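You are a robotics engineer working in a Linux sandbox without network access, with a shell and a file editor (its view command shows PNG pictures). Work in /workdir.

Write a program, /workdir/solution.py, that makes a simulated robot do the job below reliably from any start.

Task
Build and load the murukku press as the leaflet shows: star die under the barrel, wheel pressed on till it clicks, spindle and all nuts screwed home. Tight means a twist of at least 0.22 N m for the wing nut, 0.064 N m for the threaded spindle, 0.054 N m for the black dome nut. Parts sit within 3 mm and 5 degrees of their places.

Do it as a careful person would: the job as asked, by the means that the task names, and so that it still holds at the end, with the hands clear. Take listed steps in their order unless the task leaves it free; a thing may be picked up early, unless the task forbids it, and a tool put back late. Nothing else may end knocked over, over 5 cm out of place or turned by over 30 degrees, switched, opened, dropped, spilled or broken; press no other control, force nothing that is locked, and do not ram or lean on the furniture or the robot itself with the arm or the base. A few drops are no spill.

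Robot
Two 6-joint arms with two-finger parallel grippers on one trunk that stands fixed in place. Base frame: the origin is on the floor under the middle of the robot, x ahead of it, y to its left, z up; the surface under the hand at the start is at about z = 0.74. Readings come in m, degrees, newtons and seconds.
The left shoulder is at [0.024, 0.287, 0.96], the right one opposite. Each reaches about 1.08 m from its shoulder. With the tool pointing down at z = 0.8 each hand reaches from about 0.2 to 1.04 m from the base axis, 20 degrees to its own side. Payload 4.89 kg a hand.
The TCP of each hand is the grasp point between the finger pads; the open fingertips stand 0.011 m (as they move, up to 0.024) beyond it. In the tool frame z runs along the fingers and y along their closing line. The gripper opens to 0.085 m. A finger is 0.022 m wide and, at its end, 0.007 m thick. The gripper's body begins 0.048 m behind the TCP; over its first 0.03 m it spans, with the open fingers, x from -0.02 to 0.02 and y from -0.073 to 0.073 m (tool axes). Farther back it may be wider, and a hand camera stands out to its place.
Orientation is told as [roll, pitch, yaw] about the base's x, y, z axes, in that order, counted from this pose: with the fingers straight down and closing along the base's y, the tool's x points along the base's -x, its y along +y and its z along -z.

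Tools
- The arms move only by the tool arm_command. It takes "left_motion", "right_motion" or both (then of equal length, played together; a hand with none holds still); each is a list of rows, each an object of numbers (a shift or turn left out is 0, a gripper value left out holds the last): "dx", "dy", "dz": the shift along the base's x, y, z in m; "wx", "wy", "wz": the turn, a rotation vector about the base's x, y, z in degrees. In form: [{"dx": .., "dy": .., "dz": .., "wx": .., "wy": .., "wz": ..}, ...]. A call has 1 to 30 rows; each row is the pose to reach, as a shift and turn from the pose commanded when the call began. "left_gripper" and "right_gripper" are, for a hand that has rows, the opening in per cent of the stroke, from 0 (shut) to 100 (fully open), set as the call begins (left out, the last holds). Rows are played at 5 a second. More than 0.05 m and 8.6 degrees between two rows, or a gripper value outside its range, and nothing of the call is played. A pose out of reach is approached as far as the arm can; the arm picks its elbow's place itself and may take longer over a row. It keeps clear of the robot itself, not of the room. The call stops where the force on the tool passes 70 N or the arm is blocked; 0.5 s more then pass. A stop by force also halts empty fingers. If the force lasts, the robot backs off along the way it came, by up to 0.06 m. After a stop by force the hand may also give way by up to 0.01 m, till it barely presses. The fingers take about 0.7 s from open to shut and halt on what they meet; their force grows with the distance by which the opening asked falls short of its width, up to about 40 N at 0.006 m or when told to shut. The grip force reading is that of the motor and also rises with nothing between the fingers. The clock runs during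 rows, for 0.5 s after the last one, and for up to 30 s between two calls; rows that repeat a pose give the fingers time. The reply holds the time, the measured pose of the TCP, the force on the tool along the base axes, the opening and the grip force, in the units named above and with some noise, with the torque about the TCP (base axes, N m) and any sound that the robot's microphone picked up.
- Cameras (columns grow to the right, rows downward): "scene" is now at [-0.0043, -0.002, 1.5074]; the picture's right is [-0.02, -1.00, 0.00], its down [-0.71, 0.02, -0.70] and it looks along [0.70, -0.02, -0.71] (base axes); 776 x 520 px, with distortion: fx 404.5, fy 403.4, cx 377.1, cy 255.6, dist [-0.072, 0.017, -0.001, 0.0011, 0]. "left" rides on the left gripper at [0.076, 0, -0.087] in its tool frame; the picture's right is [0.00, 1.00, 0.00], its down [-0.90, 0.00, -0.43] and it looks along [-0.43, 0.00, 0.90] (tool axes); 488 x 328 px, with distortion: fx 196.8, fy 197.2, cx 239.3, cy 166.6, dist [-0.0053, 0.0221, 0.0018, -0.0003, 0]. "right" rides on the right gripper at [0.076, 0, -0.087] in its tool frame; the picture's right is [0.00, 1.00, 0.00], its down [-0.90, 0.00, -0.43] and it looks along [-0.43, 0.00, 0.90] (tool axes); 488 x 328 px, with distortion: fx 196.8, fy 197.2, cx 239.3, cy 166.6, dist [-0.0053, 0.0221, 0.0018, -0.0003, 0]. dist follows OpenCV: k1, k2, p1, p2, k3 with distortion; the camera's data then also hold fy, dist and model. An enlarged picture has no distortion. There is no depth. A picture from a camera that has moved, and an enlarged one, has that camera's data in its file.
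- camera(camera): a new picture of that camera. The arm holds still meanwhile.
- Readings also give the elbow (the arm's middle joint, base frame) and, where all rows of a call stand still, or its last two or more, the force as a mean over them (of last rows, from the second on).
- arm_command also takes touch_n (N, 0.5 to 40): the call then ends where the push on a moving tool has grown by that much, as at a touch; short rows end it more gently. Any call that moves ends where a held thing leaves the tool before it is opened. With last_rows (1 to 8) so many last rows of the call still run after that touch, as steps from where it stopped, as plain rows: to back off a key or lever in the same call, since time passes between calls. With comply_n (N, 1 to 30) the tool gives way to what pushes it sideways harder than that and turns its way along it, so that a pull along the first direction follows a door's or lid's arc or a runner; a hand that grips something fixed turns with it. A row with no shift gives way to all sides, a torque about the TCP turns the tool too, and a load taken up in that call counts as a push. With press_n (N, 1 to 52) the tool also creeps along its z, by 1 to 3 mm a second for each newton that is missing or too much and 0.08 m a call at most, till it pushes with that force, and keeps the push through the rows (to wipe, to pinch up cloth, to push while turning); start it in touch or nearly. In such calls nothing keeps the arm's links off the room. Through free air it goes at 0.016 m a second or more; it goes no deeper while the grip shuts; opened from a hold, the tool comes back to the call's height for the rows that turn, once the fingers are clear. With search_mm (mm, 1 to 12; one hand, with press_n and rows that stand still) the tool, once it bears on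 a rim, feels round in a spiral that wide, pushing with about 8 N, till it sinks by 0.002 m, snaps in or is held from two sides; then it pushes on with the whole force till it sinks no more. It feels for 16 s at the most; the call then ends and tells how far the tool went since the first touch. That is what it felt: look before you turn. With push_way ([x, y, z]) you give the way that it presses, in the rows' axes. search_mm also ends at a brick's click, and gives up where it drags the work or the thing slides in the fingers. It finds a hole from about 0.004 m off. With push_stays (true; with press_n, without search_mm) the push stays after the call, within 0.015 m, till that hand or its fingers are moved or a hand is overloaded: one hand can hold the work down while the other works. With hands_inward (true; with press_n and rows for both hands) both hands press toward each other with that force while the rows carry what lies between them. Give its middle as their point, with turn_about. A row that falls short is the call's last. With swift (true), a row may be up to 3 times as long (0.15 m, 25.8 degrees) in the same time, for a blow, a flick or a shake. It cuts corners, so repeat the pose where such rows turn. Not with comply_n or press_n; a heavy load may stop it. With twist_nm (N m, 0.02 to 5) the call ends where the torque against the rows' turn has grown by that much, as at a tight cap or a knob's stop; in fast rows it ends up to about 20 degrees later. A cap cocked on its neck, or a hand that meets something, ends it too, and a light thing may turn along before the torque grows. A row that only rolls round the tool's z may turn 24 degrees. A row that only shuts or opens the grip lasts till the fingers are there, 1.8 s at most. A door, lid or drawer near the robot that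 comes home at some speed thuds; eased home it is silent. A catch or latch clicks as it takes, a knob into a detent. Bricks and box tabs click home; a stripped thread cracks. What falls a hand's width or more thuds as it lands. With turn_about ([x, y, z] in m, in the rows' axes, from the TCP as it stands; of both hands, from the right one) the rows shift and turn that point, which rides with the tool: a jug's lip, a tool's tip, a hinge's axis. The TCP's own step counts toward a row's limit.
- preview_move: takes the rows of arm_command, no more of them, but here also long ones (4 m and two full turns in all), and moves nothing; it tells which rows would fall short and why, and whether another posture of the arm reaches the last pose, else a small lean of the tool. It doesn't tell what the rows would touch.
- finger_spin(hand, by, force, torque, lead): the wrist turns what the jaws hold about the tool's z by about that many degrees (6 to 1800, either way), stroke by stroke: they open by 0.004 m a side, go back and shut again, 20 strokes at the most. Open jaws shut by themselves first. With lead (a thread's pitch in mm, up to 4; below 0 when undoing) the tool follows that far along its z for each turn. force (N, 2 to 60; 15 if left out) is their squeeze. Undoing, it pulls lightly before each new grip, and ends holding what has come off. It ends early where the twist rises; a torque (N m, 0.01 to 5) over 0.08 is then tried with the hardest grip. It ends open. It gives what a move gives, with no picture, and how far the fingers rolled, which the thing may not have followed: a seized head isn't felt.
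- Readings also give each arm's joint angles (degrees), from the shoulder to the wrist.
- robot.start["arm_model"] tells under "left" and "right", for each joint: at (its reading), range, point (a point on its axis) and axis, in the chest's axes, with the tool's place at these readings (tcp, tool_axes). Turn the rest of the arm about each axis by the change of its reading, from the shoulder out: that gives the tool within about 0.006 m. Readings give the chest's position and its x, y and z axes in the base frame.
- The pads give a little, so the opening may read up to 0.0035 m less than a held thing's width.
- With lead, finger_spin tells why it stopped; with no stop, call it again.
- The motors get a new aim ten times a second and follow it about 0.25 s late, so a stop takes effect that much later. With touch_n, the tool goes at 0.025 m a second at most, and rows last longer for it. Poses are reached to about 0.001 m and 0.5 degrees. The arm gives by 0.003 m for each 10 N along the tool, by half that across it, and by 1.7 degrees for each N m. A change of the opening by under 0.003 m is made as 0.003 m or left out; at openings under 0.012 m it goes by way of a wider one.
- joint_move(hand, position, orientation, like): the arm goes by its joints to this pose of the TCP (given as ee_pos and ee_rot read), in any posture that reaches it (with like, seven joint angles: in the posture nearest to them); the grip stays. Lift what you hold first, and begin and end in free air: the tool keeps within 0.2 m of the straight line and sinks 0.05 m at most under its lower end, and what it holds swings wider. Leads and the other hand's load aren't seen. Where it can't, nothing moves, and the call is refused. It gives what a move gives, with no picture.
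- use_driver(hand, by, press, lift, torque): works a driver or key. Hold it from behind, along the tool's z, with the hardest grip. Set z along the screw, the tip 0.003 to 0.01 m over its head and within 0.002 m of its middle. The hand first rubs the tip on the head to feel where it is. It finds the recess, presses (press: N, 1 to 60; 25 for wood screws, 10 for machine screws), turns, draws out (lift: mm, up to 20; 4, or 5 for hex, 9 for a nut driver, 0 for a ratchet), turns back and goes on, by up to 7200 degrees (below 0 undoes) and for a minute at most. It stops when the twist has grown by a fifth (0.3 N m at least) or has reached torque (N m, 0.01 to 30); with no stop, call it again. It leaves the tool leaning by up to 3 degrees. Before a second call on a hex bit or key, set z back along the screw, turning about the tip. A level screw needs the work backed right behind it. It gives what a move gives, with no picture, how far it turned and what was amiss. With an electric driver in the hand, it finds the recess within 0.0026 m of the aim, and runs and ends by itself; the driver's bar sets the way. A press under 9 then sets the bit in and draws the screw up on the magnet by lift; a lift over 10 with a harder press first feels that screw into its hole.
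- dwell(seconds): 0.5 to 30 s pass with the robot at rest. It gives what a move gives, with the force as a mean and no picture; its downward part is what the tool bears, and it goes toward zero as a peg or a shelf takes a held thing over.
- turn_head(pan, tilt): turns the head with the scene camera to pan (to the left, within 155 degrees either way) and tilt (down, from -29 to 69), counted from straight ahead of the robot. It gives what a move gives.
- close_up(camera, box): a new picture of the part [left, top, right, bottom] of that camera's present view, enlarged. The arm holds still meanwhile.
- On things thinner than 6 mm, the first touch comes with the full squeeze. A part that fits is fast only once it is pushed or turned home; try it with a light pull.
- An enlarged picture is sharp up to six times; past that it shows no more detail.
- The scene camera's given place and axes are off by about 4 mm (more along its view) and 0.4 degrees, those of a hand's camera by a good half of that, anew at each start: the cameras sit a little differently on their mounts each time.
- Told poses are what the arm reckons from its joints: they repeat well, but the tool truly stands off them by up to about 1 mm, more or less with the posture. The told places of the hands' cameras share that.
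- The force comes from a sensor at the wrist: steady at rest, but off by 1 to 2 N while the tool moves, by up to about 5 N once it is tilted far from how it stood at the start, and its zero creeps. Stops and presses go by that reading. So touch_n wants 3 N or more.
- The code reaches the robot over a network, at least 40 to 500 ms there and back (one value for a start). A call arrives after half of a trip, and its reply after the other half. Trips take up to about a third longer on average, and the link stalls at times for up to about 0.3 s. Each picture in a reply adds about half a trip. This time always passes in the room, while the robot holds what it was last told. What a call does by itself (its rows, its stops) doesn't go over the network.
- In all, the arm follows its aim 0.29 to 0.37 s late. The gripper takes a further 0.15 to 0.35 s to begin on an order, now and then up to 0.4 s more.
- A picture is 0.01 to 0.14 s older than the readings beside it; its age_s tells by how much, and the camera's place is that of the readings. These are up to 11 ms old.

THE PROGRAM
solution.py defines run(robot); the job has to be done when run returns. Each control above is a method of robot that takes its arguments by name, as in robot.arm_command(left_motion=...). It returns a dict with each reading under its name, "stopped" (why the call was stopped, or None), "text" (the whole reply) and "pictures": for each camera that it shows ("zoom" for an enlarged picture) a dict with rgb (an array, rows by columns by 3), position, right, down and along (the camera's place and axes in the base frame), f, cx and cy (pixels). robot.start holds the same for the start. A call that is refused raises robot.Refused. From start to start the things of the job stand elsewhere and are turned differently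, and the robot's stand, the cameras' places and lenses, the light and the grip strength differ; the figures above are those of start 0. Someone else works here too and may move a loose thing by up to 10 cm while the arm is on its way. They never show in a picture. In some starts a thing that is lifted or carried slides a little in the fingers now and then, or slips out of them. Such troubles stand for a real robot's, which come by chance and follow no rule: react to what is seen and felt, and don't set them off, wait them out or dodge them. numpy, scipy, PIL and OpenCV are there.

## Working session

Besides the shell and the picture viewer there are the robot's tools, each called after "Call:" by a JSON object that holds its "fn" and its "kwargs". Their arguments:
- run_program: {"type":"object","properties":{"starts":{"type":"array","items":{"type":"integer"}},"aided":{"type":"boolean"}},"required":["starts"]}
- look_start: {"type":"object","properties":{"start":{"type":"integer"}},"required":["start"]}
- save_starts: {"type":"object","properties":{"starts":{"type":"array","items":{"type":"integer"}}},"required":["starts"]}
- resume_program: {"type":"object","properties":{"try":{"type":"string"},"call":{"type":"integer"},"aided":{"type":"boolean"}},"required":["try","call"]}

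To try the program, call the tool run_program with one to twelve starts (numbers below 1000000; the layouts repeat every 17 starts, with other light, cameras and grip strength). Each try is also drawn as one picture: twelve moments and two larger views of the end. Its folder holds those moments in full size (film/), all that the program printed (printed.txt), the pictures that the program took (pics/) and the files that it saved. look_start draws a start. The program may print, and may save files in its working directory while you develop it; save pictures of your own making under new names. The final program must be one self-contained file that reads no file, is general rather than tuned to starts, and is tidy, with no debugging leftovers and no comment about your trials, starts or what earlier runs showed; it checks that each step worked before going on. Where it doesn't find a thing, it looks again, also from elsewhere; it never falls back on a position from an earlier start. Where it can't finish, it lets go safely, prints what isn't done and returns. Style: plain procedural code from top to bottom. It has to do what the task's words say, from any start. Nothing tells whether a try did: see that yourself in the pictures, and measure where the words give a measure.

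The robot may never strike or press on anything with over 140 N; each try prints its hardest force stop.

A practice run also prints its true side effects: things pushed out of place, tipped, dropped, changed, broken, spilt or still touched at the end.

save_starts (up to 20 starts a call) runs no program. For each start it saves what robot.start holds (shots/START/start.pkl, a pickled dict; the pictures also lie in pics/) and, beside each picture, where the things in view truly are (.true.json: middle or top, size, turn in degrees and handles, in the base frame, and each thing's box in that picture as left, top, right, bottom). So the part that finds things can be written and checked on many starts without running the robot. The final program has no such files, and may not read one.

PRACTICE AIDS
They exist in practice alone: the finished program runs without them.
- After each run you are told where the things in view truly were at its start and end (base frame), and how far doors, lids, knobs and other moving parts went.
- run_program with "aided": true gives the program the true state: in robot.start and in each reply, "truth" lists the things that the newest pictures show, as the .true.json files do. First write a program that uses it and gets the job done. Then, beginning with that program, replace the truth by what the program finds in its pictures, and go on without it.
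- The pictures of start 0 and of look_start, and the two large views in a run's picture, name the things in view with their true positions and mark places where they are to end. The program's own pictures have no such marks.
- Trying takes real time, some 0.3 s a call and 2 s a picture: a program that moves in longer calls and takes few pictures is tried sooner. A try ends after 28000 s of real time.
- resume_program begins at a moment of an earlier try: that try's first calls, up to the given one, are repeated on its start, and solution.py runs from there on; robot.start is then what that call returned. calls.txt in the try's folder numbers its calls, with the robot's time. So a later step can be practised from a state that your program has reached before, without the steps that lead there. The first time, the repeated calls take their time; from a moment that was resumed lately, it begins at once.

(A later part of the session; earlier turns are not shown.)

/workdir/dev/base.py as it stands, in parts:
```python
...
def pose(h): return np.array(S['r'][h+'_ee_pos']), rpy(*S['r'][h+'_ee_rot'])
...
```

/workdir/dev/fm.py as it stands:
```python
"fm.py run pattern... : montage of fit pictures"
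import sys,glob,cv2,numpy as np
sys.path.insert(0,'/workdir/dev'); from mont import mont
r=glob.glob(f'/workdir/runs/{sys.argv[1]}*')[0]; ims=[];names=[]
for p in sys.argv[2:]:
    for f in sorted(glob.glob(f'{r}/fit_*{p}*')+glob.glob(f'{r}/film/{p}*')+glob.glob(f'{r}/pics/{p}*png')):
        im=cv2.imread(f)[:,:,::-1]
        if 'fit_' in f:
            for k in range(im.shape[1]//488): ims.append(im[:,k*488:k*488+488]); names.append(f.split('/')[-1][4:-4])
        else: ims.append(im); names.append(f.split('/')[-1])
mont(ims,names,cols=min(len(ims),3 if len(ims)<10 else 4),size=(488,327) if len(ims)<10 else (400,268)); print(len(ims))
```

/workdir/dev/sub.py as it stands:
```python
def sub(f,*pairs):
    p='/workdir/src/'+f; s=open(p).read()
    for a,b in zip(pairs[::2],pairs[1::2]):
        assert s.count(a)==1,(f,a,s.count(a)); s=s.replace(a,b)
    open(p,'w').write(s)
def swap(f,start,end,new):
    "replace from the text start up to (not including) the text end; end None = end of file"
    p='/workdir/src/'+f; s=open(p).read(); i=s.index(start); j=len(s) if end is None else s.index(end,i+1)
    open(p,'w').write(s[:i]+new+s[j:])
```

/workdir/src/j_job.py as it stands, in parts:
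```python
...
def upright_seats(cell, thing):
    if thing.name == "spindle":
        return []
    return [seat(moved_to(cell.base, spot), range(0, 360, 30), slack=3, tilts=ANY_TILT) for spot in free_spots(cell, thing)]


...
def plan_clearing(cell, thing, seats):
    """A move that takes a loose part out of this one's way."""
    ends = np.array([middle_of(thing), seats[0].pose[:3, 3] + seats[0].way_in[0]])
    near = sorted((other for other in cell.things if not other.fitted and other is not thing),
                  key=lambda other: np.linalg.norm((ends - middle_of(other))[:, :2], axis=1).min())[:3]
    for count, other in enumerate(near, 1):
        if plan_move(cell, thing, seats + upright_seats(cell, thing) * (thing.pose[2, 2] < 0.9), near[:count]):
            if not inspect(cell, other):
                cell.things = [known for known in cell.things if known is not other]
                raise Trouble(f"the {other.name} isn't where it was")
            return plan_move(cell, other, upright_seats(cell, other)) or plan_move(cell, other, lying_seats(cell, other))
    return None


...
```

Call:
{"fn": "resume_program", "kwargs": {"try": "018_start3", "call": 410}}

```text
start 3: the program ran to its end; ended at 1539 s after 332 calls; force stops 0; side effects: none; picture: runs/026_start3/film.png
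truly, at the start (base frame, m): catch pan middle [0.588, 0.35, 0.767], turned 178.0 degrees; brass star die middle [0.549, 0.2, 0.758], turned 57.0 degrees; spare steel die middle [0.595, 0.036, 0.758], turned -178.0 degrees; spare steel die middle [0.639, -0.097, 0.758], turned -49.0 degrees; brass barrel middle [0.805, 0.37, 0.783], turned -90.0 degrees; dough log middle [0.778, 0.473, 0.759], turned 4.0 degrees; piston middle [0.809, 0.288, 0.77], turned -165.0 degrees; green bridge bar middle [0.715, 0.295, 0.773], turned -90.0 degrees; pillar sleeve middle [0.815, -0.21, 0.794], turned -90.0 degrees; thick washer middle [0.735, -0.21, 0.763], turned -90.0 degrees; pillar sleeve middle [0.815, -0.265, 0.794], turned -90.0 degrees; thick washer middle [0.735, -0.265, 0.763], turned -90.0 degrees; wing nut middle [0.85, -0.262, 0.76], turned 125.0 degrees; wing nut middle [0.776, -0.442, 0.749], turned -68.0 degrees; threaded spindle middle [0.715, -0.337, 0.763], turned -50.0 degrees; red hand wheel middle [0.65, -0.435, 0.76], turned 7.0 degrees
truly, at the end (base frame, m): catch pan middle [0.752, -0.001, 0.775], turned -90.0 degrees; brass star die middle [0.755, 0.001, 0.81], turned 73.0 degrees; spare steel die middle [0.755, 0.116, 0.766], turned -90.0 degrees; spare steel die middle [0.755, -0.115, 0.766], turned -50.0 degrees; brass barrel middle [0.756, 0.001, 0.838], turned -91.0 degrees; piston middle [0.756, 0.001, 0.861], turned -164.0 degrees; green bridge bar middle [0.754, 0.0, 0.899], turned -90.0 degrees; pillar sleeve middle [0.755, 0.058, 0.846], turned -88.0 degrees; thick washer middle [0.755, 0.058, 0.901], turned -92.0 degrees; pillar sleeve middle [0.754, -0.057, 0.846], turned -86.0 degrees; thick washer middle [0.755, -0.057, 0.901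], turned -90.0 degrees; wing nut middle [0.755, 0.058, 0.912], turned -21.0 degrees; wing nut middle [0.775, -0.444, 0.748], turned -62.0 degrees; threaded spindle middle [0.754, 0.0, 0.928], turned -47.0 degrees; red hand wheel middle [0.754, 0.0, 0.961], turned 0.0 degrees; black dome nut middle [0.754, 0.0, 0.979], turned -176.0 degrees
```

```bash
cd /workdir && python3 - <<'E'
exec(open('/workdir/dev/sub.py').read())
sub('j_job.py','seats + upright_seats(cell, thing) * (thing.pose[2, 2] < 0.9), near[:count])','seats if thing.pose[2, 2] > 0.9 else upright_seats(cell, thing) or seats, near[:count])')
E
(OMP_NUM_THREADS=1 timeout 3000 python3 dev/plan.py > /tmp/plan.txt 2>&1 &); W=200 dev/lg 026 'inspect spindle' | grep -v "twist_nm': 0.2,\|> arm r 1 {'gr" | cut -c1-200 | head -150
```

```text
[453|874s] locate inspect spindle [ 6.5 -330.5 6.4] tilt 83.6 dir -172 yaw -82 share 0.52 moved 58.9mm 79.9deg 4.3s
[453|874s] locate inspect spindle [ 6.4 -330.5 4.8] tilt 82.7 dir -172 yaw -82 share 0.52 moved 0.1mm 0.0deg 0.1s
[453|874s] plan right 2.55 [ -72. -342. 27.] tilt 122.3 dir 8 yaw 8 -> [ -6. -10.4 220.5] tilt 155.0 dir 60 yaw -120
[455|886s] > arm r 1 {} [-109.3 -346.8 51.4] [ 0.3 57.5 -171.5] F [-1.2 -0.3 1.2] T [0.05 0. 0.05] w 39.2 0.1 
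[456|887s] locate pick spindle [ 5.4 -331.3 4.8] tilt 82.7 dir -172 yaw -82 share 0.53 moved 1.3mm 0.2deg 0.0s
[457|887s] > arm r 12 {'touch_n': 5} [ -73.3 -343.2 27.1] [ 0.3 57.5 -171.5] F [-1.7 0.5 1.6] T [-0.05 0.02 -0.07] w 39.2 0.1 
[459|891s] locate in_fingers spindle [ 6.7 -331.1 4.3] tilt 83.7 dir -172 yaw -82 share 0.36 moved 1.8mm 0.6deg 0.0s
[464|908s] locate in_fingers spindle [-24.5 -1. 167.5] tilt 0.3 dir -107 yaw -130 share 0.32 moved 2.2mm 0.4deg 0.0s
[464|908s] slid 0.81 [ 1.89 -0.4 -0.03] [ 0.24 -0.94 -0.08]
[464|908s] base off [-0.97 -0.47 0. ]
[466|911s] > arm r 7 {'touch_n': 4} [ 6.2 -5.9 243.5] [ 0.4 -24.6 139.7] F [ 1.2 -1.1 0.7] T [ 0.13 0.24 -0.03] w 25.5 33.0 stopped in row 4 (right hand): TOUCH
[467|912s] > arm r 4 {'touch_n': 4} [ 6.2 -6. 243.5] [ 0.3 -24.5 139.7] F [ 1.5 -1.1 0.9] T [ 0.13 0.2 -0.03] w 25.5 33.0 stopped in row 2 (right hand): TOUCH
[469|914s] > arm r 5 {'touch_n': 4} [ 8. -7.3 243.4] [ 0.3 -24.5 139.7] F [ 2.4 -1.1 1.2] T [ 0.11 0.31 -0.01] w 25.5 32.4 stopped in row 3 (right hand): TOUCH
[471|917s] > arm r 5 {'touch_n': 4} [ 4.6 -5. 243.6] [ 0.4 -24.5 139.7] F [ 2.1 -1. 1.2] T [ 0.08 0.26 -0.01] w 25.5 32.4 stopped in row 3 (right hand): TOUCH
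[473|920s] > arm r 5 {'touch_n': 4} [ 4.2 -7. 243.7] [ 0.4 -24.6 139.7] F [ 1.7 -1.3 1.4] T [ 0.13 0.28 -0.02] w 25.5 33.2 stopped in row 3 (right hand): TOUCH
[475|922s] > arm r 5 {'touch_n': 4} [ 7.6 -4.8 243.6] [ 0. -24.1 139.8] F [ 2.2 -0.8 1.1] T [0.06 0.23 0.02] w 25.5 33.0 stopped in row 3 (right hand): TOUCH
[477|925s] > arm r 5 {'touch_n': 4} [ 9.9 -8.9 243.2] [ 0.2 -24.4 139.7] F [ 2.1 -1.4 1.5] T [ 0.13 0.26 -0.02] w 25.5 32.6 stopped in row 3 (right hand): TOUCH
[479|928s] > arm r 5 {'touch_n': 4} [ 2.8 -3.2 243.6] [ 0.5 -24.7 139.6] F [ 1.7 -1.4 0.6] T [ 0.14 0.22 -0.04] w 25.5 33.3 stopped in row 3 (right hand): TOUCH
[481|930s] > arm r 5 {'touch_n': 4} [ 7.6 -9.8 243.3] [ 0.2 -24.4 140.3] F [ 1.6 -0.3 1.2] T [0. 0.16 0. ] w 25.5 32.2 stopped in row 3 (right hand): TOUCH
[483|933s] > arm r 5 {'touch_n': 4} [ 2.4 -4.7 243.7] [ 0.3 -24.4 139.5] F [ 1.9 -1.8 1.6] T [ 0.17 0.2 -0.06] w 25.5 32.0 stopped in row 3 (right hand): TOUCH
[485|936s] > arm r 5 {'touch_n': 4} [ 5.1 -2.9 243.7] [ 0.3 -24.5 139.5] F [ 2.2 -0.7 1.5] T [0.03 0.25 0. ] w 25.5 32.7 stopped in row 3 (right hand): TOUCH
[487|938s] > arm r 5 {'touch_n': 4} [ 9.6 -6.5 243.4] [ 0.3 -24.5 139.5] F [ 1.8 -1.2 0.5] T [ 0.14 0.29 -0.01] w 25.5 32.9 stopped in row 3 (right hand): TOUCH
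[487|939s] TROUBLE the spindle doesn't go in
[491|946s] > arm r 15 {'touch_n': 4} [-180.2 216.8 27.7] [ 0.7 59. 140.2] F [-1. -0.3 1.5] T [ 0.1 -0.03 0.12] w 25.5 33.0 stopped in row 13 (right hand): TOUCH
[492|949s] > arm r 5 {'touch_n': 4} [-180.3 216.4 27.8] [ -0.1 58.8 139.6] F [-0.5 -0.2 2. ] T [ 0.09 -0.09 0.19] w 25.5 33.1 stopped in row 2 (right hand): TOUCH
[499|964s] locate inspect spindle [-116.1 163.3 7.2] tilt 83.5 dir 140 yaw -130 share 0.53 moved 86.3mm 123.9deg 3.9s
[499|964s] locate inspect spindle [-115.8 163.9 5.3] tilt 82.7 dir 140 yaw -130 share 0.52 moved 1.0mm 0.4deg 0.1s
[499|964s] plan right 2.14 [-177.7 215.4 25.9] tilt 117.3 dir -40 yaw -40 -> [ -2.7 -10.1 221.5] tilt 160.0 dir 75 yaw -105
[502|979s] locate pick spindle [-117.5 163.4 5. ] tilt 82.7 dir 141 yaw -129 share 0.43 moved 1.8mm 0.4deg 0.0s
[503|979s] > arm r 12 {'touch_n': 5} [-179.6 214.3 26. ] [ 0.2 62.8 140.6] F [-0.9 0. 0.6] T [ 0.05 -0.05 0.1 ] w 38.9 0.1 
[505|984s] locate in_fingers spindle [-117. 161.8 4.6] tilt 83.5 dir 140 yaw -130 share 0.39 moved 2.0mm 1.1deg 0.0s
[508|989s] locate in_fingers spindle [-26.1 0.7 168.7] tilt 0.1 dir 127 yaw -125 share 0.32 moved 2.1mm 0.3deg 0.0s
[508|989s] slid 0.40 [-0.97 -0.83 0.18] [ 0.56 -0.48 -0.16]
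[508|989s] base off [-1.35 -0.66 0.05]
[510|992s] > arm r 7 {'touch_n': 4} [ 7.9 -6.6 238.2] [ -0.1 -20. 145.1] F [ 2.2 -0.8 -0.5] T [ 0.12 0.21 -0.06] w 25.5 32.9 stopped in row 6 (right hand): TOUCH
[511|993s] > arm r 3 {'touch_n': 4} [ 8.1 -6.4 232.4] [ 0. -20. 145.1] F [ 2.1 -0.6 0. ] T [0.08 0.28 0. ] w 25.5 33.0 
[512|995s] > arm r 5 {'touch_n': 8} [ 8.8 -7. 221.4] [ -0.1 -20. 145.1] F [ 2.3 -1.7 1.3] T [ 0.19 0.27 -0.05] w 25.5 32.3 stopped in row 5 (right hand): TOUCH
[513|996s] > arm r 25 {'twist_nm': 0.25, 'press_n': 5, 'push_way': [0, 0, -1]} [ -9.5 6. 220.4] [ -0.1 -19.7 -35.1] F [-2. 1.5 3.2] T [-0.07 0.12 0. ] w 25.5 33.2 
[513|1002s] stroke 180 180 [ -1.3 0. 138.1] tilt 0.1 dir -0 yaw 55 None [-0.07, 0.12, 0.0]
[515|1005s] pull [2.6, 8.9]
[522|1027s] stroke 325 505 [ -0.2 0.2 136.8] tilt 0.2 dir -80 yaw 70 None [-0.13, 0.0, 0.02]
[524|1036s] stroke 325 830 [ -0.2 -0.3 135.3] tilt 0.1 dir 109 yaw 70 None [-0.16, 0.03, 0.03]
[526|1044s] stroke 325 1156 [ -0.1 -0.2 133.2] tilt 0.1 dir 109 yaw 70 None [-0.08, -0.02, -0.01]
[528|1053s] stroke 325 1481 [ -0.6 -0.2 131.1] tilt 0.2 dir 71 yaw 70 None [-0.1, -0.07, 0.02]
[530|1062s] stroke 325 1806 [ -0.2 -0.2 129.7] tilt 0.3 dir 121 yaw 70 None [-0.08, -0.04, 0.02]
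[532|1071s] stroke 325 2131 [ -0.3 0.1 127.9] tilt 0.1 dir -66 yaw 70 None [-0.09, 0.04, 0.02]
[534|1076s] > arm l 1 {'gripper': 0.0} [ -0.1 -0.1 212.9] [ 0.1 -0.1 140.2] F [-0.3 0.4 1.1] T [-0.06 0. 0.01] w 25.9 32.7 
[535|1077s] > arm l 30 {'twist_nm': 0.085} [ -0.4 -0.4 212.7] [ 0. -0.1 86.6] F [-0.1 0.9 -0.2] T [-0.13 0.03 0.25] w 25.9 32.9 
[536|1083s] > arm l 3 {'twist_nm': 0.085} [ -0.5 -0.4 212.7] [ 0. -0.1 80.5] F [-0.4 1.2 0.7] T [-0.16 -0.01 0.15] w 25.5 32.9 
[536|1085s] stroke 60 2191 [ -0.6 -0.3 127.7] tilt 0.1 dir -126 yaw -25 None [-0.16, -0.01, 0.15]
[537|1085s] > arm l 1 {'gripper': 0.0} [ -0.5 -0.4 212.7] [ 0. -0.1 80.5] F [-0.2 1.2 1. ] T [-0.16 0.01 0.13] w 25.5 32.9 
[538|1086s] > arm l 30 {'twist_nm': 0.085} [ -0.7 -0.1 212.6] [ 0. 0. 27.1] F [-0.5 1.2 0.2] T [-0.16 -0.08 0.4 ] w 25.5 32.9 
[539|1092s] > arm l 3 {'twist_nm': 0.085} [ -0.7 -0.1 212.5] [ 0. 0. 21.1] F [0.4 1.2 0. ] T [-0.15 0.08 0.28] w 25.9 32.8 
[539|1093s] stroke 119 2251 [ -0.8 -0.1 127.5] tilt 0.0 dir 167 yaw -84 None [-0.15, 0.08, 0.28]
[540|1093s] > arm l 1 {'gripper': 0.0} [ -0.7 -0.1 212.5] [ 0. 0. 21.1] F [0.4 1.3 0.1] T [-0.16 0.08 0.23] w 25.9 32.4 
[541|1094s] > arm l 30 {'twist_nm': 0.085} [ -0.3 -0. 212.4] [ -0.1 0. -32.7] F [0.4 1. 0.6] T [-0.14 0.07 0.18] w 25.5 32.9 
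[542|1101s] > arm l 3 {'twist_nm': 0.085} [ -0.3 -0. 212.4] [ -0.1 0. -35.5] F [0.1 0.6 0.5] T [-0.05 0.02 -0.1 ] w 25.5 33.2 stopped in row 3 (left hand): the torque grew by the amount asked
[542|1102s] stroke 176 2307 [ -0.5 -0.1 127.4] tilt 0.1 dir 83 yaw -141 stopped in row 3 (le [-0.05, 0.02, -0.1]
[543|1102s] > arm l 1 {'gripper': 0.0} [ -0.3 -0. 212.4] [ -0.1 0. -35.5] F [-0.1 0.7 0.6] T [-0.07 -0.02 -0.11] w 25.5 33.2 
[544|1103s] > arm l 30 {'twist_nm': 0.085} [ -0.3 -0.1 212.4] [ -0.1 -0.1 -40.7] F [-0.4 0.7 -0.2] T [-0.06 -0.04 -0.12] w 25.5 32.8 stopped in row 6 (left hand): the torque grew by the amount asked
[544|1105s] stroke 181 2312 [ -0.4 -0.3 127.4] tilt 0.2 dir 111 yaw -146 stopped in row 6 (le [-0.06, -0.04, -0.12]
[545|1107s] stroke 205 2336 [ -0.5 -0.4 127.4] tilt 0.1 dir 90 yaw -170 None [-0.15, -0.03, 0.36]
[546|1107s] > arm l 1 {'gripper': 38.504} [ -0.3 -0.2 212.4] [ -0.1 -0.1 -65.2] F [-0.5 1.4 0.3] T [-0.18 -0.04 0.01] w 32.9 0.0 
[551|1115s] locate seated spindle [ 0.6 0. 127.8] tilt 0.8 dir 176 yaw -0 share 0.40 moved 1.3mm 0.8deg 0.1s
[551|1115s] seated? spindle share 0.40 colour 0.93 [1.11 0.19 0.72] 0.7
[556|1124s] locate inspect wheel [-105.3 -433.2 -2.5] tilt 16.4 dir -90 yaw 36 share 0.83 moved 2.9mm 16.4deg 3.6s
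[556|1124s] plan right 0.08 [-105.3 -443.1 31. ] tilt 163.6 dir 90 yaw 173 -> [ -0.1 0.1 234. ] tilt 180.0 dir -3 yaw 180
[558|1130s] locate pick wheel [-105.3 -433. -2.5] tilt 16.4 dir -90 yaw 36 share 0.81 moved 0.3mm 0.0deg 0.1s
[559|1130s] > arm r 12 {'touch_n': 5} [-104.5 -442.8 31.1] [16.4 2.2 -7.1] F [ 1. -0.8 1. ] T [0.11 0.17 0.03] w 35.5 0.1 
[561|1135s] locate in_fingers wheel [-105. -432.6 -2.7] tilt 16.5 dir -91 yaw 36 share 0.75 moved 0.5mm 0.3deg 0.0s
[563|1137s] > arm r 24 {} [ -84. -324.7 298.4] [11.4 3.7 -5.1] F [ 1. -0.7 0.3] T [ 0.12 0.17 -0.01] w 0.0 26.3 heard: thud stopped in row 11 (right hand): the held thing left the tool
[563|1140s] TROUBLE the arm was stopped on its way (stopped in row 11 (right hand): the held thing left the tool; the commanded pose is now the measured one)
[569|1146s] locate inspect wheel [-110.1 -441.5 -0. ] tilt 0.5 dir -123 yaw 24 share 0.12 moved 7.6mm 0.5deg 3.5s
[569|1146s] locate inspect wheel [-103.8 -431.4 29.1] tilt 90.6 dir 87 yaw 8 share 0.33 moved 29.9mm 94.6deg 64.1s
[587|1202s] locate inspect wheel [ -93.4 -349.7 -0.7] tilt 0.2 dir -152 yaw 27 share 0.85 moved 0.9mm 0.1deg 2.2s
[587|1202s] locate inspect wheel [ -93.4 -349.7 -0.7] tilt 0.0 dir 167 yaw 27 share 0.85 moved 0.7mm 0.0deg 0.1s
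[587|1202s] plan right 0.00 [ -93.4 -349.7 34.5] tilt 180.0 dir -13 yaw -168 -> [ -0.1 0.1 234. ] tilt 180.0 dir -3 yaw -165
[589|1206s] locate pick wheel [ -93.8 -349.6 -0.4] tilt 0.0 dir 161 yaw 27 share 0.80 moved 0.5mm 0.0deg 0.1s
[590|1206s] > arm r 12 {'touch_n': 5} [ -93.9 -350.2 34.8] [ 0.1 0. 12. ] F [ 1. -0.6 1. ] T [0.1 0.16 0. ] w 35.5 0.0 
[592|1211s] locate in_fingers wheel [ -93.5 -349.7 -1.4] tilt 0.1 dir -104 yaw 27 share 0.83 moved 1.2mm 0.1deg 0.0s
[595|1218s] locate in_fingers wheel [-24.9 0.3 231.9] tilt 0.5 dir -113 yaw 30 share 0.78 moved 1.4mm 0.3deg 0.0s
[595|1218s] slid 0.16 [ 0.02 -0.09 0.2 ] [-0.12 -0.26 0.06]
[595|1218s] base off [-0.78 -0.34 -0.26]
[597|1220s] > arm r 6 {'touch_n': 4} [ -1. -0.2 250.5] [ 0.2 0. 15. ] F [ 1.1 -0.5 -0.2] T [ 0.08 0.19 -0.02] w 21.8 32.5 
[598|1222s] > arm r 6 {'touch_n': 8} [ -1.2 -0.3 235.8] [ 0. -0.1 15. ] F [ 0. -0.8 7.4] T [-0.02 0.14 -0.02] w 21.8 32.4 
[602|1229s] > arm r 7 {'touch_n': 4} [ -0.1 -0.3 242.8] [ 0.1 0. 15. ] F [ 0.2 -0.8 1.7] T [ 0.12 0.1 -0.01] w 12.9 0.2 stopped in row 7 (right hand): TOUCH
[603|1231s] > arm r 8 {'press_n': 22, 'push_way': [0, 0, -1]} [ -0.2 -0.3 242.3] [ 0.1 -0.5 15. ] F [-1. -1.8 22.3] T [ 0.08 0.14 -0.01] w 12.9 0.2 
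[604|1233s] > arm r 8 {'press_n': 30, 'push_way': [0, 0, -1]} [ -0.3 -0.6 241.1] [ 0.1 -0.6 15. ] F [-1.6 -2. 28.9] T [0.03 0.2 0. ] w 12.9 0.3 heard: snap
[609|1240s] locate seated wheel [ -0.2 -0.1 198.4] tilt 0.3 dir -165 yaw 30 share 0.78 moved 0.8mm 0.3deg 0.6s
[609|1240s] seated? wheel share 0.78 colour 0.62 [-0.18 -0.22 -0.73] 0.3
[613|1246s] locate inspect dome nut [-229.4 -310.1 -0.1] tilt 0.6 dir 27 yaw -0 share 0.63 moved 0.7mm 0.6deg 1.5s
[613|1246s] plan right 0.92 [-229.1 -309.9 27.8] tilt 179.4 dir -153 yaw -165 -> [ -0.1 0.1 249.9] tilt 180.0 dir -3 yaw -165
[615|1257s] locate pick dome nut [-230.1 -310. -0.1] tilt 0.6 dir 27 yaw -0 share 0.51 moved 0.7mm 0.0deg 0.0s
[616|1257s] > arm r 12 {'touch_n': 5} [-229.2 -309.6 27.5] [-0.3 0.6 15. ] F [ 0.7 -0.8 1.3] T [ 0.12 0.11 -0.02] w 35.9 0.0 
[618|1262s] locate in_fingers dome nut [-228.7 -309.2 -2.1] tilt 0.8 dir 8 yaw -0 share 0.65 moved 2.5mm 0.5deg 0.0s
[622|1272s] locate in_fingers dome nut [-28.7 -0.4 232.5] tilt 0.8 dir 19 yaw 170 share 0.64 moved 4.0mm 0.8deg 0.0s
[622|1272s] slid 1.08 [-2.1 0.27 -0.45] [ 0.24 -1. 0.01]
[622|1272s] base off [0.02 0.39 0.04]
[624|1275s] > arm r 6 {'touch_n': 5} [ -0.6 -0.3 251.9] [ 0.1 0.8 -175.1] F [-2.9 -4. 0.6] T [ 0.13 0.3 -0.02] w 21.5 32.8 stopped in row 4 (right hand): TOUCH
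[624|1276s] False 0.0027521054225401187
[626|1276s] > arm r 3 {'press_n': 8, 'search_mm': 5, 'push_way': [0, 0, -1]} [ -1.1 -0.5 251.9] [ -0.1 1.5 -175.1] F [1.7 0.3 0.9] T [ 0.03 0.17 -0.02] w 21.5 33.0 the right tool went since the first 
[626|1280s] 0.002739970706124306
[626|1280s] span 325
[627|1280s] > arm r 25 {'twist_nm': 0.25, 'press_n': 5, 'push_way': [0, 0, -1]} [ -0.6 -0.7 251.3] [0.1 0.4 5.2] F [7.3 2.6 5.9] T [ 0.05 -0.03 -0.02] w 21.5 33.0 
[627|1286s] stroke 180 180 [ 0.4 -0.3 224.2] tilt 0.6 dir 171 yaw -10 None [0.05, -0.03, -0.02]
[629|1289s] pull [-0.5, 5.5]
[630|1290s] True
[633|1294s] > arm r 30 {'twist_nm': 0.08} [ -1.1 -0.9 250.9] [ 0.4 0.8 22.2] F [4.6 2.9 0.1] T [ 0.07 -0.01 -0.02] w 21.5 32.8 
[634|1301s] > arm r 3 {'twist_nm': 0.08} [ -1.3 -0.7 250.9] [0.3 0.8 5.1] F [3.7 1. 0.8] T [ 0.11 0.03 -0.03] w 21.5 33.1 
[634|1302s] stroke 180 360 [ -0.4 -0.2 223.8] tilt 0.2 dir -163 yaw -10 None [0.11, 0.03, -0.03]
[636|1305s] pull [-0.6, 5.0]
[641|1311s] > arm r 30 {'twist_nm': 0.08} [ -1. -0.9 250.6] [ 0. 1. 22.5] F [ 0.7 -0.2 0.4] T [ 0.08 0.13 -0.04] w 21.5 33.4 
[642|1317s] > arm r 3 {'twist_nm': 0.08} [ -1.3 -0.8 250.5] [0.1 0.8 4.9] F [4.4 0.5 1. ] T [ 0.01 0.11 -0.03] w 21.5 32.8 
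[642|1319s] stroke 180 541 [ -0.4 -0.4 223.4] tilt 0.3 dir 148 yaw -10 None [0.01, 0.11, -0.03]
[644|1322s] pull [-1.3, 4.6]
[648|1327s] > arm r 30 {'twist_nm': 0.08} [ -1.1 -0.8 249.8] [ 0. 1.1 22.5] F [ 0.7 -0.8 0.7] T [ 0.19 0.17 -0.01] w 21.5 33.1 
[649|1334s] > arm r 3 {'twist_nm': 0.08} [ -1.2 -0.6 249.7] [0. 1.1 5.1] F [0.9 0.2 0.1] T [ 0.06 0.18 -0.04] w 21.5 33.4 
[649|1335s] stroke 180 721 [ -0.5 -0.2 222.6] tilt 0.3 dir 76 yaw -10 None [0.06, 0.18, -0.04]
[651|1338s] pull [-0.1, 5.6]
[655|1344s] > arm r 30 {'twist_nm': 0.08} [ -1.4 -1. 249.3] [ 0.1 1.1 22.3] F [ 0.8 -1.1 -0.3] T [ 0.24 0.22 -0.02] w 21.5 32.9 
[656|1350s] > arm r 3 {'twist_nm': 0.08} [ -1.5 -0.7 249.3] [0.1 1.1 4.9] F [ 1.5 -0.2 -0.2] T [ 0.12 0.27 -0.03] w 21.5 32.9 
[656|1352s] stroke 180 901 [ -0.8 -0.3 222.2] tilt 0.2 dir 65 yaw -10 None [0.12, 0.27, -0.03]
[658|1354s] pull [0.4, 5.7]
[663|1360s] > arm r 30 {'twist_nm': 0.08} [ -1.5 -0.9 249.2] [ 0.1 1. 22.3] F [ 0.7 -1. 0.2] T [ 0.21 0.18 -0.03] w 21.5 32.4 
[664|1367s] > arm r 3 {'twist_nm': 0.08} [ -1.6 -0.6 249.1] [0. 0.9 5. ] F [ 0.6 -0.1 0. ] T [ 0.09 0.12 -0.02] w 21.5 33.2 
[664|1368s] stroke 180 1081 [ -0.8 -0.2 222. ] tilt 0.3 dir 118 yaw -10 None [0.09, 0.12, -0.02]
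[666|1371s] pull [0.1, 5.8]
[670|1376s] > arm r 30 {'twist_nm': 0.08} [ -1. -0.9 247.7] [ 0. 0.9 22.5] F [ 3.9 0.1 -0.1] T [ 0.09 0.1 -0.01] w 21.5 33.1 
[671|1383s] > arm r 3 {'twist_nm': 0.08} [ -1.1 -0.8 247.6] [0.1 0.9 4.8] F [4.6 0.1 0.6] T [ 0.12 0.04 -0.02] w 21.5 32.8 
[671|1384s] stroke 180 1261 [ -0.3 -0.4 220.5] tilt 0.2 dir 130 yaw -10 None [0.12, 0.04, -0.02]
[673|1388s] pull [-0.5, 4.2]
[677|1394s] > arm r 30 {'twist_nm': 0.08} [ -1.1 -0.8 247.4] [ 0.2 1.1 17. ] F [ 0.9 -0.3 0.7] T [ 0.14 0.21 -0.04] w 21.5 32.6 
[678|1401s] > arm r 2 {'twist_nm': 0.08} [ -1.2 -0.6 247.4] [0.1 1.1 5. ] F [ 1. -0.2 0.5] T [ 0.12 0.18 -0.02] w 21.5 32.8 
[678|1402s] stroke 180 1441 [ -0.5 -0.2 220.3] tilt 0.2 dir 65 yaw -10 None [0.12, 0.18, -0.02]
[680|1405s] pull [-0.4, 5.3]
[685|1410s] > arm r 30 {'twist_nm': 0.08} [ -1.3 -0.8 247.4] [ 0. 1. 22.4] F [0.9 0. 0.4] T [ 0.05 0.15 -0.02] w 21.5 32.3 
[686|1417s] > arm r 3 {'twist_nm': 0.08} [ -1.5 -0.5 247.3] [0. 1. 5.2] F [ 0.5 -0.6 0.8] T [ 0.05 0.12 -0.03] w 21.5 32.6 
[686|1418s] stroke 180 1621 [ -0.7 -0.1 220.2] tilt 0.3 dir 98 yaw -10 None [0.05, 0.12, -0.03]
[688|1421s] pull [-0.9, 4.8]
[692|1427s] > arm r 30 {'twist_nm': 0.08} [ -1.6 -0.7 246.6] [ 0.2 1. 17. ] F [0.4 0.1 0.9] T [ 0.06 0.11 -0.04] w 21.5 33.3 
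[693|1433s] > arm r 2 {'twist_nm': 0.08} [ -1.7 -0.5 246.6] [0.2 1. 4.9] F [ 0.8 -0.1 0.7] T [ 0.11 0.15 -0.03] w 21.5 33.0 
[693|1434s] stroke 180 1801 [ -0.9 -0. 219.5] tilt 0.1 dir 105 yaw -10 None [0.11, 0.15, -0.03]
[695|1437s] pull [-1.0, 4.7]
[699|1443s] > arm r 30 {'twist_nm': 0.08} [ -1. -0.6 246.1] [ 0.1 1. 17. ] F [ 0.9 -0.2 0.6] T [0.08 0.09 0.01] w 21.5 32.5 
[700|1450s] > arm r 2 {'twist_nm': 0.08} [ -1.1 -0.5 246. ] [0.1 0.9 5.1] F [ 1.2 -0.7 0.1] T [0.15 0.17 0.06] w 21.5 33.0 
[700|1451s] stroke 180 1981 [ -0.3 -0.1 218.9] tilt 0.2 dir 130 yaw -10 None [0.15, 0.17, 0.06]
[702|1454s] pull [-0.0, 5.7]
[707|1459s] > arm r 30 {'twist_nm': 0.08} [ -1.2 -0.7 245.8] [ 0.2 1. 23. ] F [0.3 0.5 0.4] T [0. 0.12 0.19] w 21.8 32.9 
[708|1466s] > arm r 3 {'twist_nm': 0.08} [ -1.4 -0.5 245.8] [0.1 1. 5.3] F [-0.4 0.2 0.3] T [0.04 0.02 0.16] w 21.5 32.1 
[708|1467s] stroke 180 2161 [ -0.6 -0.1 218.7] tilt 0.2 dir 99 yaw -10 None [0.04, 0.02, 0.16]
```

```bash
cd /workdir && W=200 dev/lg 026 '^.708|1467' | cut -c1-180 | head -40; grep '^535 \|^538 \|^541 ' runs/026*/moves.txt | cut -c1-200; grep '^535 ' runs/026*/moves.txt | python3 -c "
import sys,json
a=json.loads(sys.stdin.read().split(' ',1)[1]); print(a[1]['text'])"; cat /tmp/plan.txt; python3 dev/fm.py 026 0459 0464 0505 0508 0618 0622
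```

```text
[708|1467s] stroke 180 2161 [ -0.6 -0.1 218.7] tilt 0.2 dir 99 yaw -10 None [0.04, 0.02, 0.16]
[710|1470s] pull [-0.2, 5.6]
[713|1474s] > arm r 1 {'gripper': 0.0} [ 0.2 0.1 245.5] [ 0.4 0.9 -174.9] F [ 0.7 -3.7 0.3] T [ 0.12 0.13 -0.03] w 21.5 33.3 
[714|1476s] > arm r 30 {'twist_nm': 0.08} [ -1.2 -0.6 245.2] [ 0.2 0.8 22.8] F [ 0.7 -0.8 0.4] T [-0.01 0.1 0.19] w 21.8 32.6 
[715|1482s] > arm r 3 {'twist_nm': 0.08} [ -1.2 -0.3 245.2] [0.1 0.9 5.2] F [ 1.1 -2.5 0.6] T [-0.02 0.11 0.16] w 21.5 32.6 
[715|1483s] stroke 180 2341 [ -0.4 0.1 218.1] tilt 0.2 dir 130 yaw -10 None [-0.02, 0.11, 0.16]
[717|1486s] pull [-0.4, 5.2]
[720|1490s] > arm r 1 {'gripper': 0.0} [ 0.5 0.2 245.5] [ 0.4 0.9 -174.8] F [ 0. -3.8 0.5] T [ 0.1 0.15 -0.05] w 21.5 32.6 
[721|1492s] > arm r 30 {'twist_nm': 0.08} [ -1.2 -0.5 245.2] [ 0. 1. 22.8] F [ 0.2 -0.1 0.3] T [0.05 0.08 0.22] w 21.8 32.3 
[722|1499s] > arm r 3 {'twist_nm': 0.08} [ -1.5 -0.2 245.2] [-0.1 0.9 5.4] F [ 1.7 -1.6 0.3] T [0.1 0.05 0.14] w 21.5 32.6 
[722|1500s] stroke 180 2521 [ -0.7 0.1 218.1] tilt 0.4 dir 113 yaw -10 None [0.1, 0.05, 0.14]
[724|1503s] pull [-0.5, 3.3]
[728|1507s] > arm r 1 {'gripper': 0.0} [ 0.3 0.3 245.9] [ 0.4 1. -174.9] F [ 0.4 -3.7 0.7] T [ 0.08 0.09 -0.03] w 21.5 32.9 
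[729|1509s] > arm r 30 {'twist_nm': 0.08} [ -0.8 -0.3 245.7] [-0.1 1. 22.5] F [ 3.7 -1.3 1.1] T [0.08 0.09 0.2 ] w 21.8 32.8 
[730|1515s] > arm r 3 {'twist_nm': 0.08} [ -1.1 -0.2 245.7] [0. 0.8 5.3] F [ 1.1 -2.2 0.9] T [0.12 0.2 0.15] w 21.5 33.1 
[730|1516s] stroke 180 2700 [ -0.2 0.2 218.6] tilt 0.3 dir 135 yaw -10 None [0.12, 0.2, 0.15]
[732|1519s] pull [-0.5, 5.2]
[734|1523s] stroke 205 2725 [ -0.4 0.1 218.7] tilt 0.2 dir 74 yaw -35 None [-0.08, 0.23, 0.12]
[735|1526s] stroke 294 2814 [ -0.1 1.2 218.7] tilt 0.0 dir -119 yaw -124 None [0.07, 0.05, 0.36]
[736|1526s] > arm r 13 {'twist_nm': 0.1} [ 0.5 1.9 245.8] [ 0.4 0.9 -128.4] F [ 4.3 -0.9 0. ] T [0.01 0.02 0.16] w 21.5 32.5 
[736|1530s] stroke 313 2834 [ 0. 0.8 218.7] tilt 0.2 dir 130 yaw -143 None [0.01, 0.02, 0.16]
[737|1530s] > arm r 1 {'gripper': 34.152} [ -0.5 1.9 245.8] [ 0.4 0.9 -128.9] F [ 1.4 -0.6 0.2] T [ 0.1 0.25 -0.03] w 28.9 0.0 
[742|1539s] locate seated dome nut [ -0.7 0.5 217.7] tilt 1.0 dir -113 yaw 170 share 0.56 moved 4.5mm 1.0deg 0.1s
[742|1539s] seated? dome nut share 0.56 colour 0.00 [ 1.35 1.26 -4.12] 1.0
[742|1539s] False
535 [{"twist_nm": 0.085, "left_motion": [{"dx": 0.0, "dy": 0.0, "dz": 0.0, "wx": 0.0, "wy": 0.0, "wz": 0.0}, {"dx": 0.0, "dy": 0.0, "dz": 0.0, "wx": 0.00024111905593471536, "wy": -5.642362111570123e-0
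538 [{"twist_nm": 0.085, "left_motion": [{"dx": 0.0, "dy": 0.0, "dz": 0.0, "wx": 0.0, "wy": 0.0, "wz": 0.0}, {"dx": -0.0001759809215725605, "dy": -0.0002134070705748104, "dz": 0.0, "wx": 0.00016519349
541 [{"twist_nm": 0.085, "left_motion": [{"dx": 0.0, "dy": 0.0, "dz": 0.0, "wx": 0.0, "wy": 0.0, "wz": 0.0}, {"dx": -0.00018799046078621373, "dy": 4.329646471259478e-05, "dz": 0.0, "wx": 0.00049558047
time: 1083.4
left_ee_pos: [0.7546, -0.0004, 0.9648]
left_ee_rot: [0.0, -0.1, 86.6]
left_force: [-0.1, 0.9, -0.2]
left_torque: [-0.13, 0.03, 0.25]
left_width: 0.0259
left_grasp_force: 32.9
left_joint angles: [21.7, 47.1, 0.0, 49.1, 96.1, 90.1, 108.3]
left_elbow: [0.3471, 0.2979, 1.2491]
right_ee_pos: [0.42, -0.5494, 1.1199]
right_ee_rot: [-0.1, -0.1, 0.1]
right_force: [0.9, -0.6, 0.3]
right_torque: [0.1, 0.15, -0.03]
right_width: 0.0329
right_grasp_force: 0.1
right_joint angles: [-40.3, -18.4, 0.0, 108.6, 90.4, 90.0, -40.4]
right_elbow: [-0.0382, -0.328, 1.363]
left joints allow a turn about the tool's z of: [280.0, -60.0]
chest position: [-0.0001, 0.0, 0.96]
chest axes: [[1.0, 0.0, 0.0], [0.0, 1.0, 0.0], [0.0, 0.0, 1.0]]
head pan, tilt: [-2.6, 46.9]
6
```

View /workdir/v/m.png

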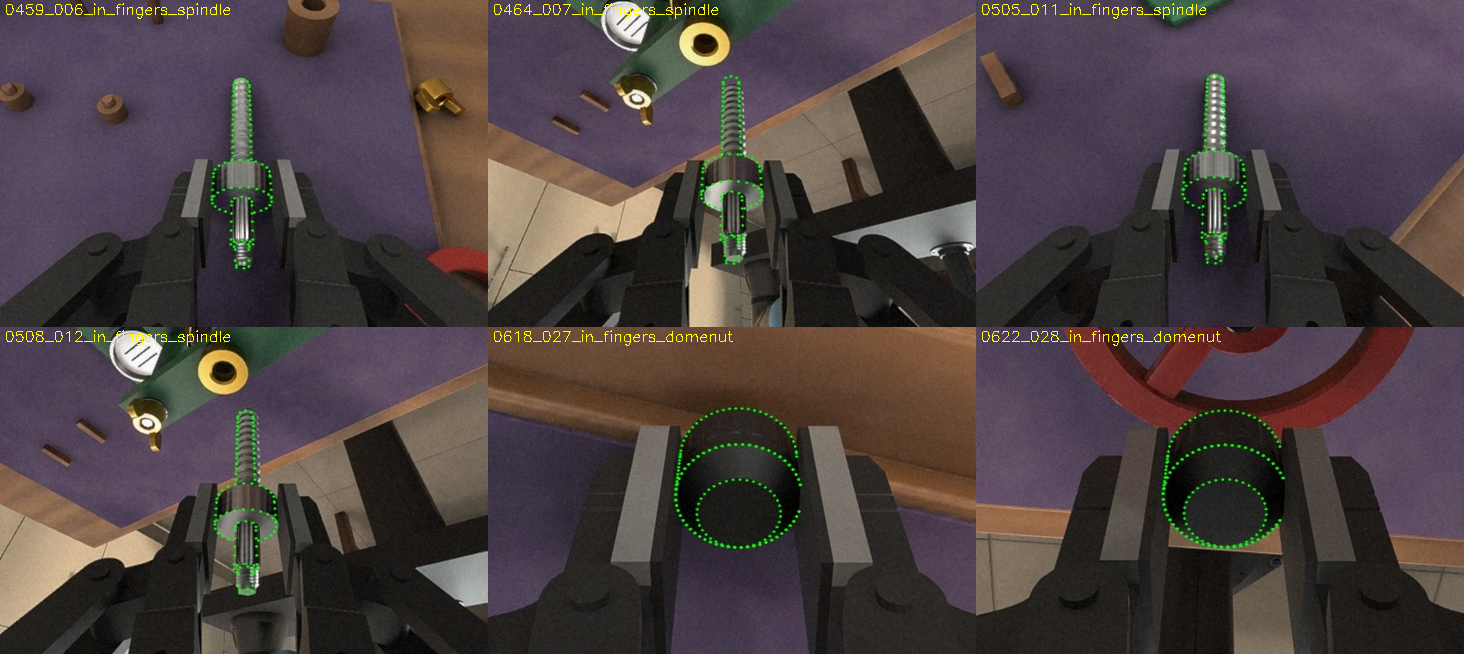

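```bash
cd /workdir && cat /tmp/plan.txt
```

```text
(no output)
```

```bash
cd /workdir; cat /tmp/plan.txt | tail -40; ps aux | grep -E "python" | head; wc -l src/*
```

```text
1 95s >dough:r0.0/0-0 | barre:l2.9/60-30 | washe:l1.7/15-15 | 
   !!wing nut: there is no way to take the wing nut (2s) | >wing :r4.8/16-15 | >wing :l3.9/60-30 | 
   !!wing nut: there is no way to take the wing nut (2s) | 
   !!wing nut: there is no way to take the wing nut (2s) | [-164.7193 -196.5733    6.9583] tilt 91 dir 109
 | >spind:r2.8/43-43 | spind:l2.5/58-25 sp160 anew l5 sp190 | wheel:r0.7/5-15 | dome :l1.6/4-5 sp135 anew l5 sp150
2 62s >dough:l2.5/55-35 | pisto:r1.6/10-20 | >wing :r3.5/59-30 | >wing :r5.8/25-65 | >spind:r2.8/23-23 | spind:r2.2/63-20 sp275 anew r0 sp325 | wheel:r0.0/0-0 | dome :r0.8/1-0 sp325 anew l0 sp330
agent     5350  0.0  0.0   7696  3244 ?        S    00:20   0:00 timeout 3000 python3 dev/plan.py
agent     5436  0.0  0.0   4320  2660 ?        S    00:21   0:00 grep -E python
  118 src/a_geom.py
  123 src/b_shapes.py
  107 src/c_parts.py
  175 src/d_fit.py
  195 src/e_find.py
  170 src/f_move.py
  242 src/g_look.py
  269 src/h_handle.py
  138 src/i_screw.py
  251 src/j_job.py
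 1788 total
```

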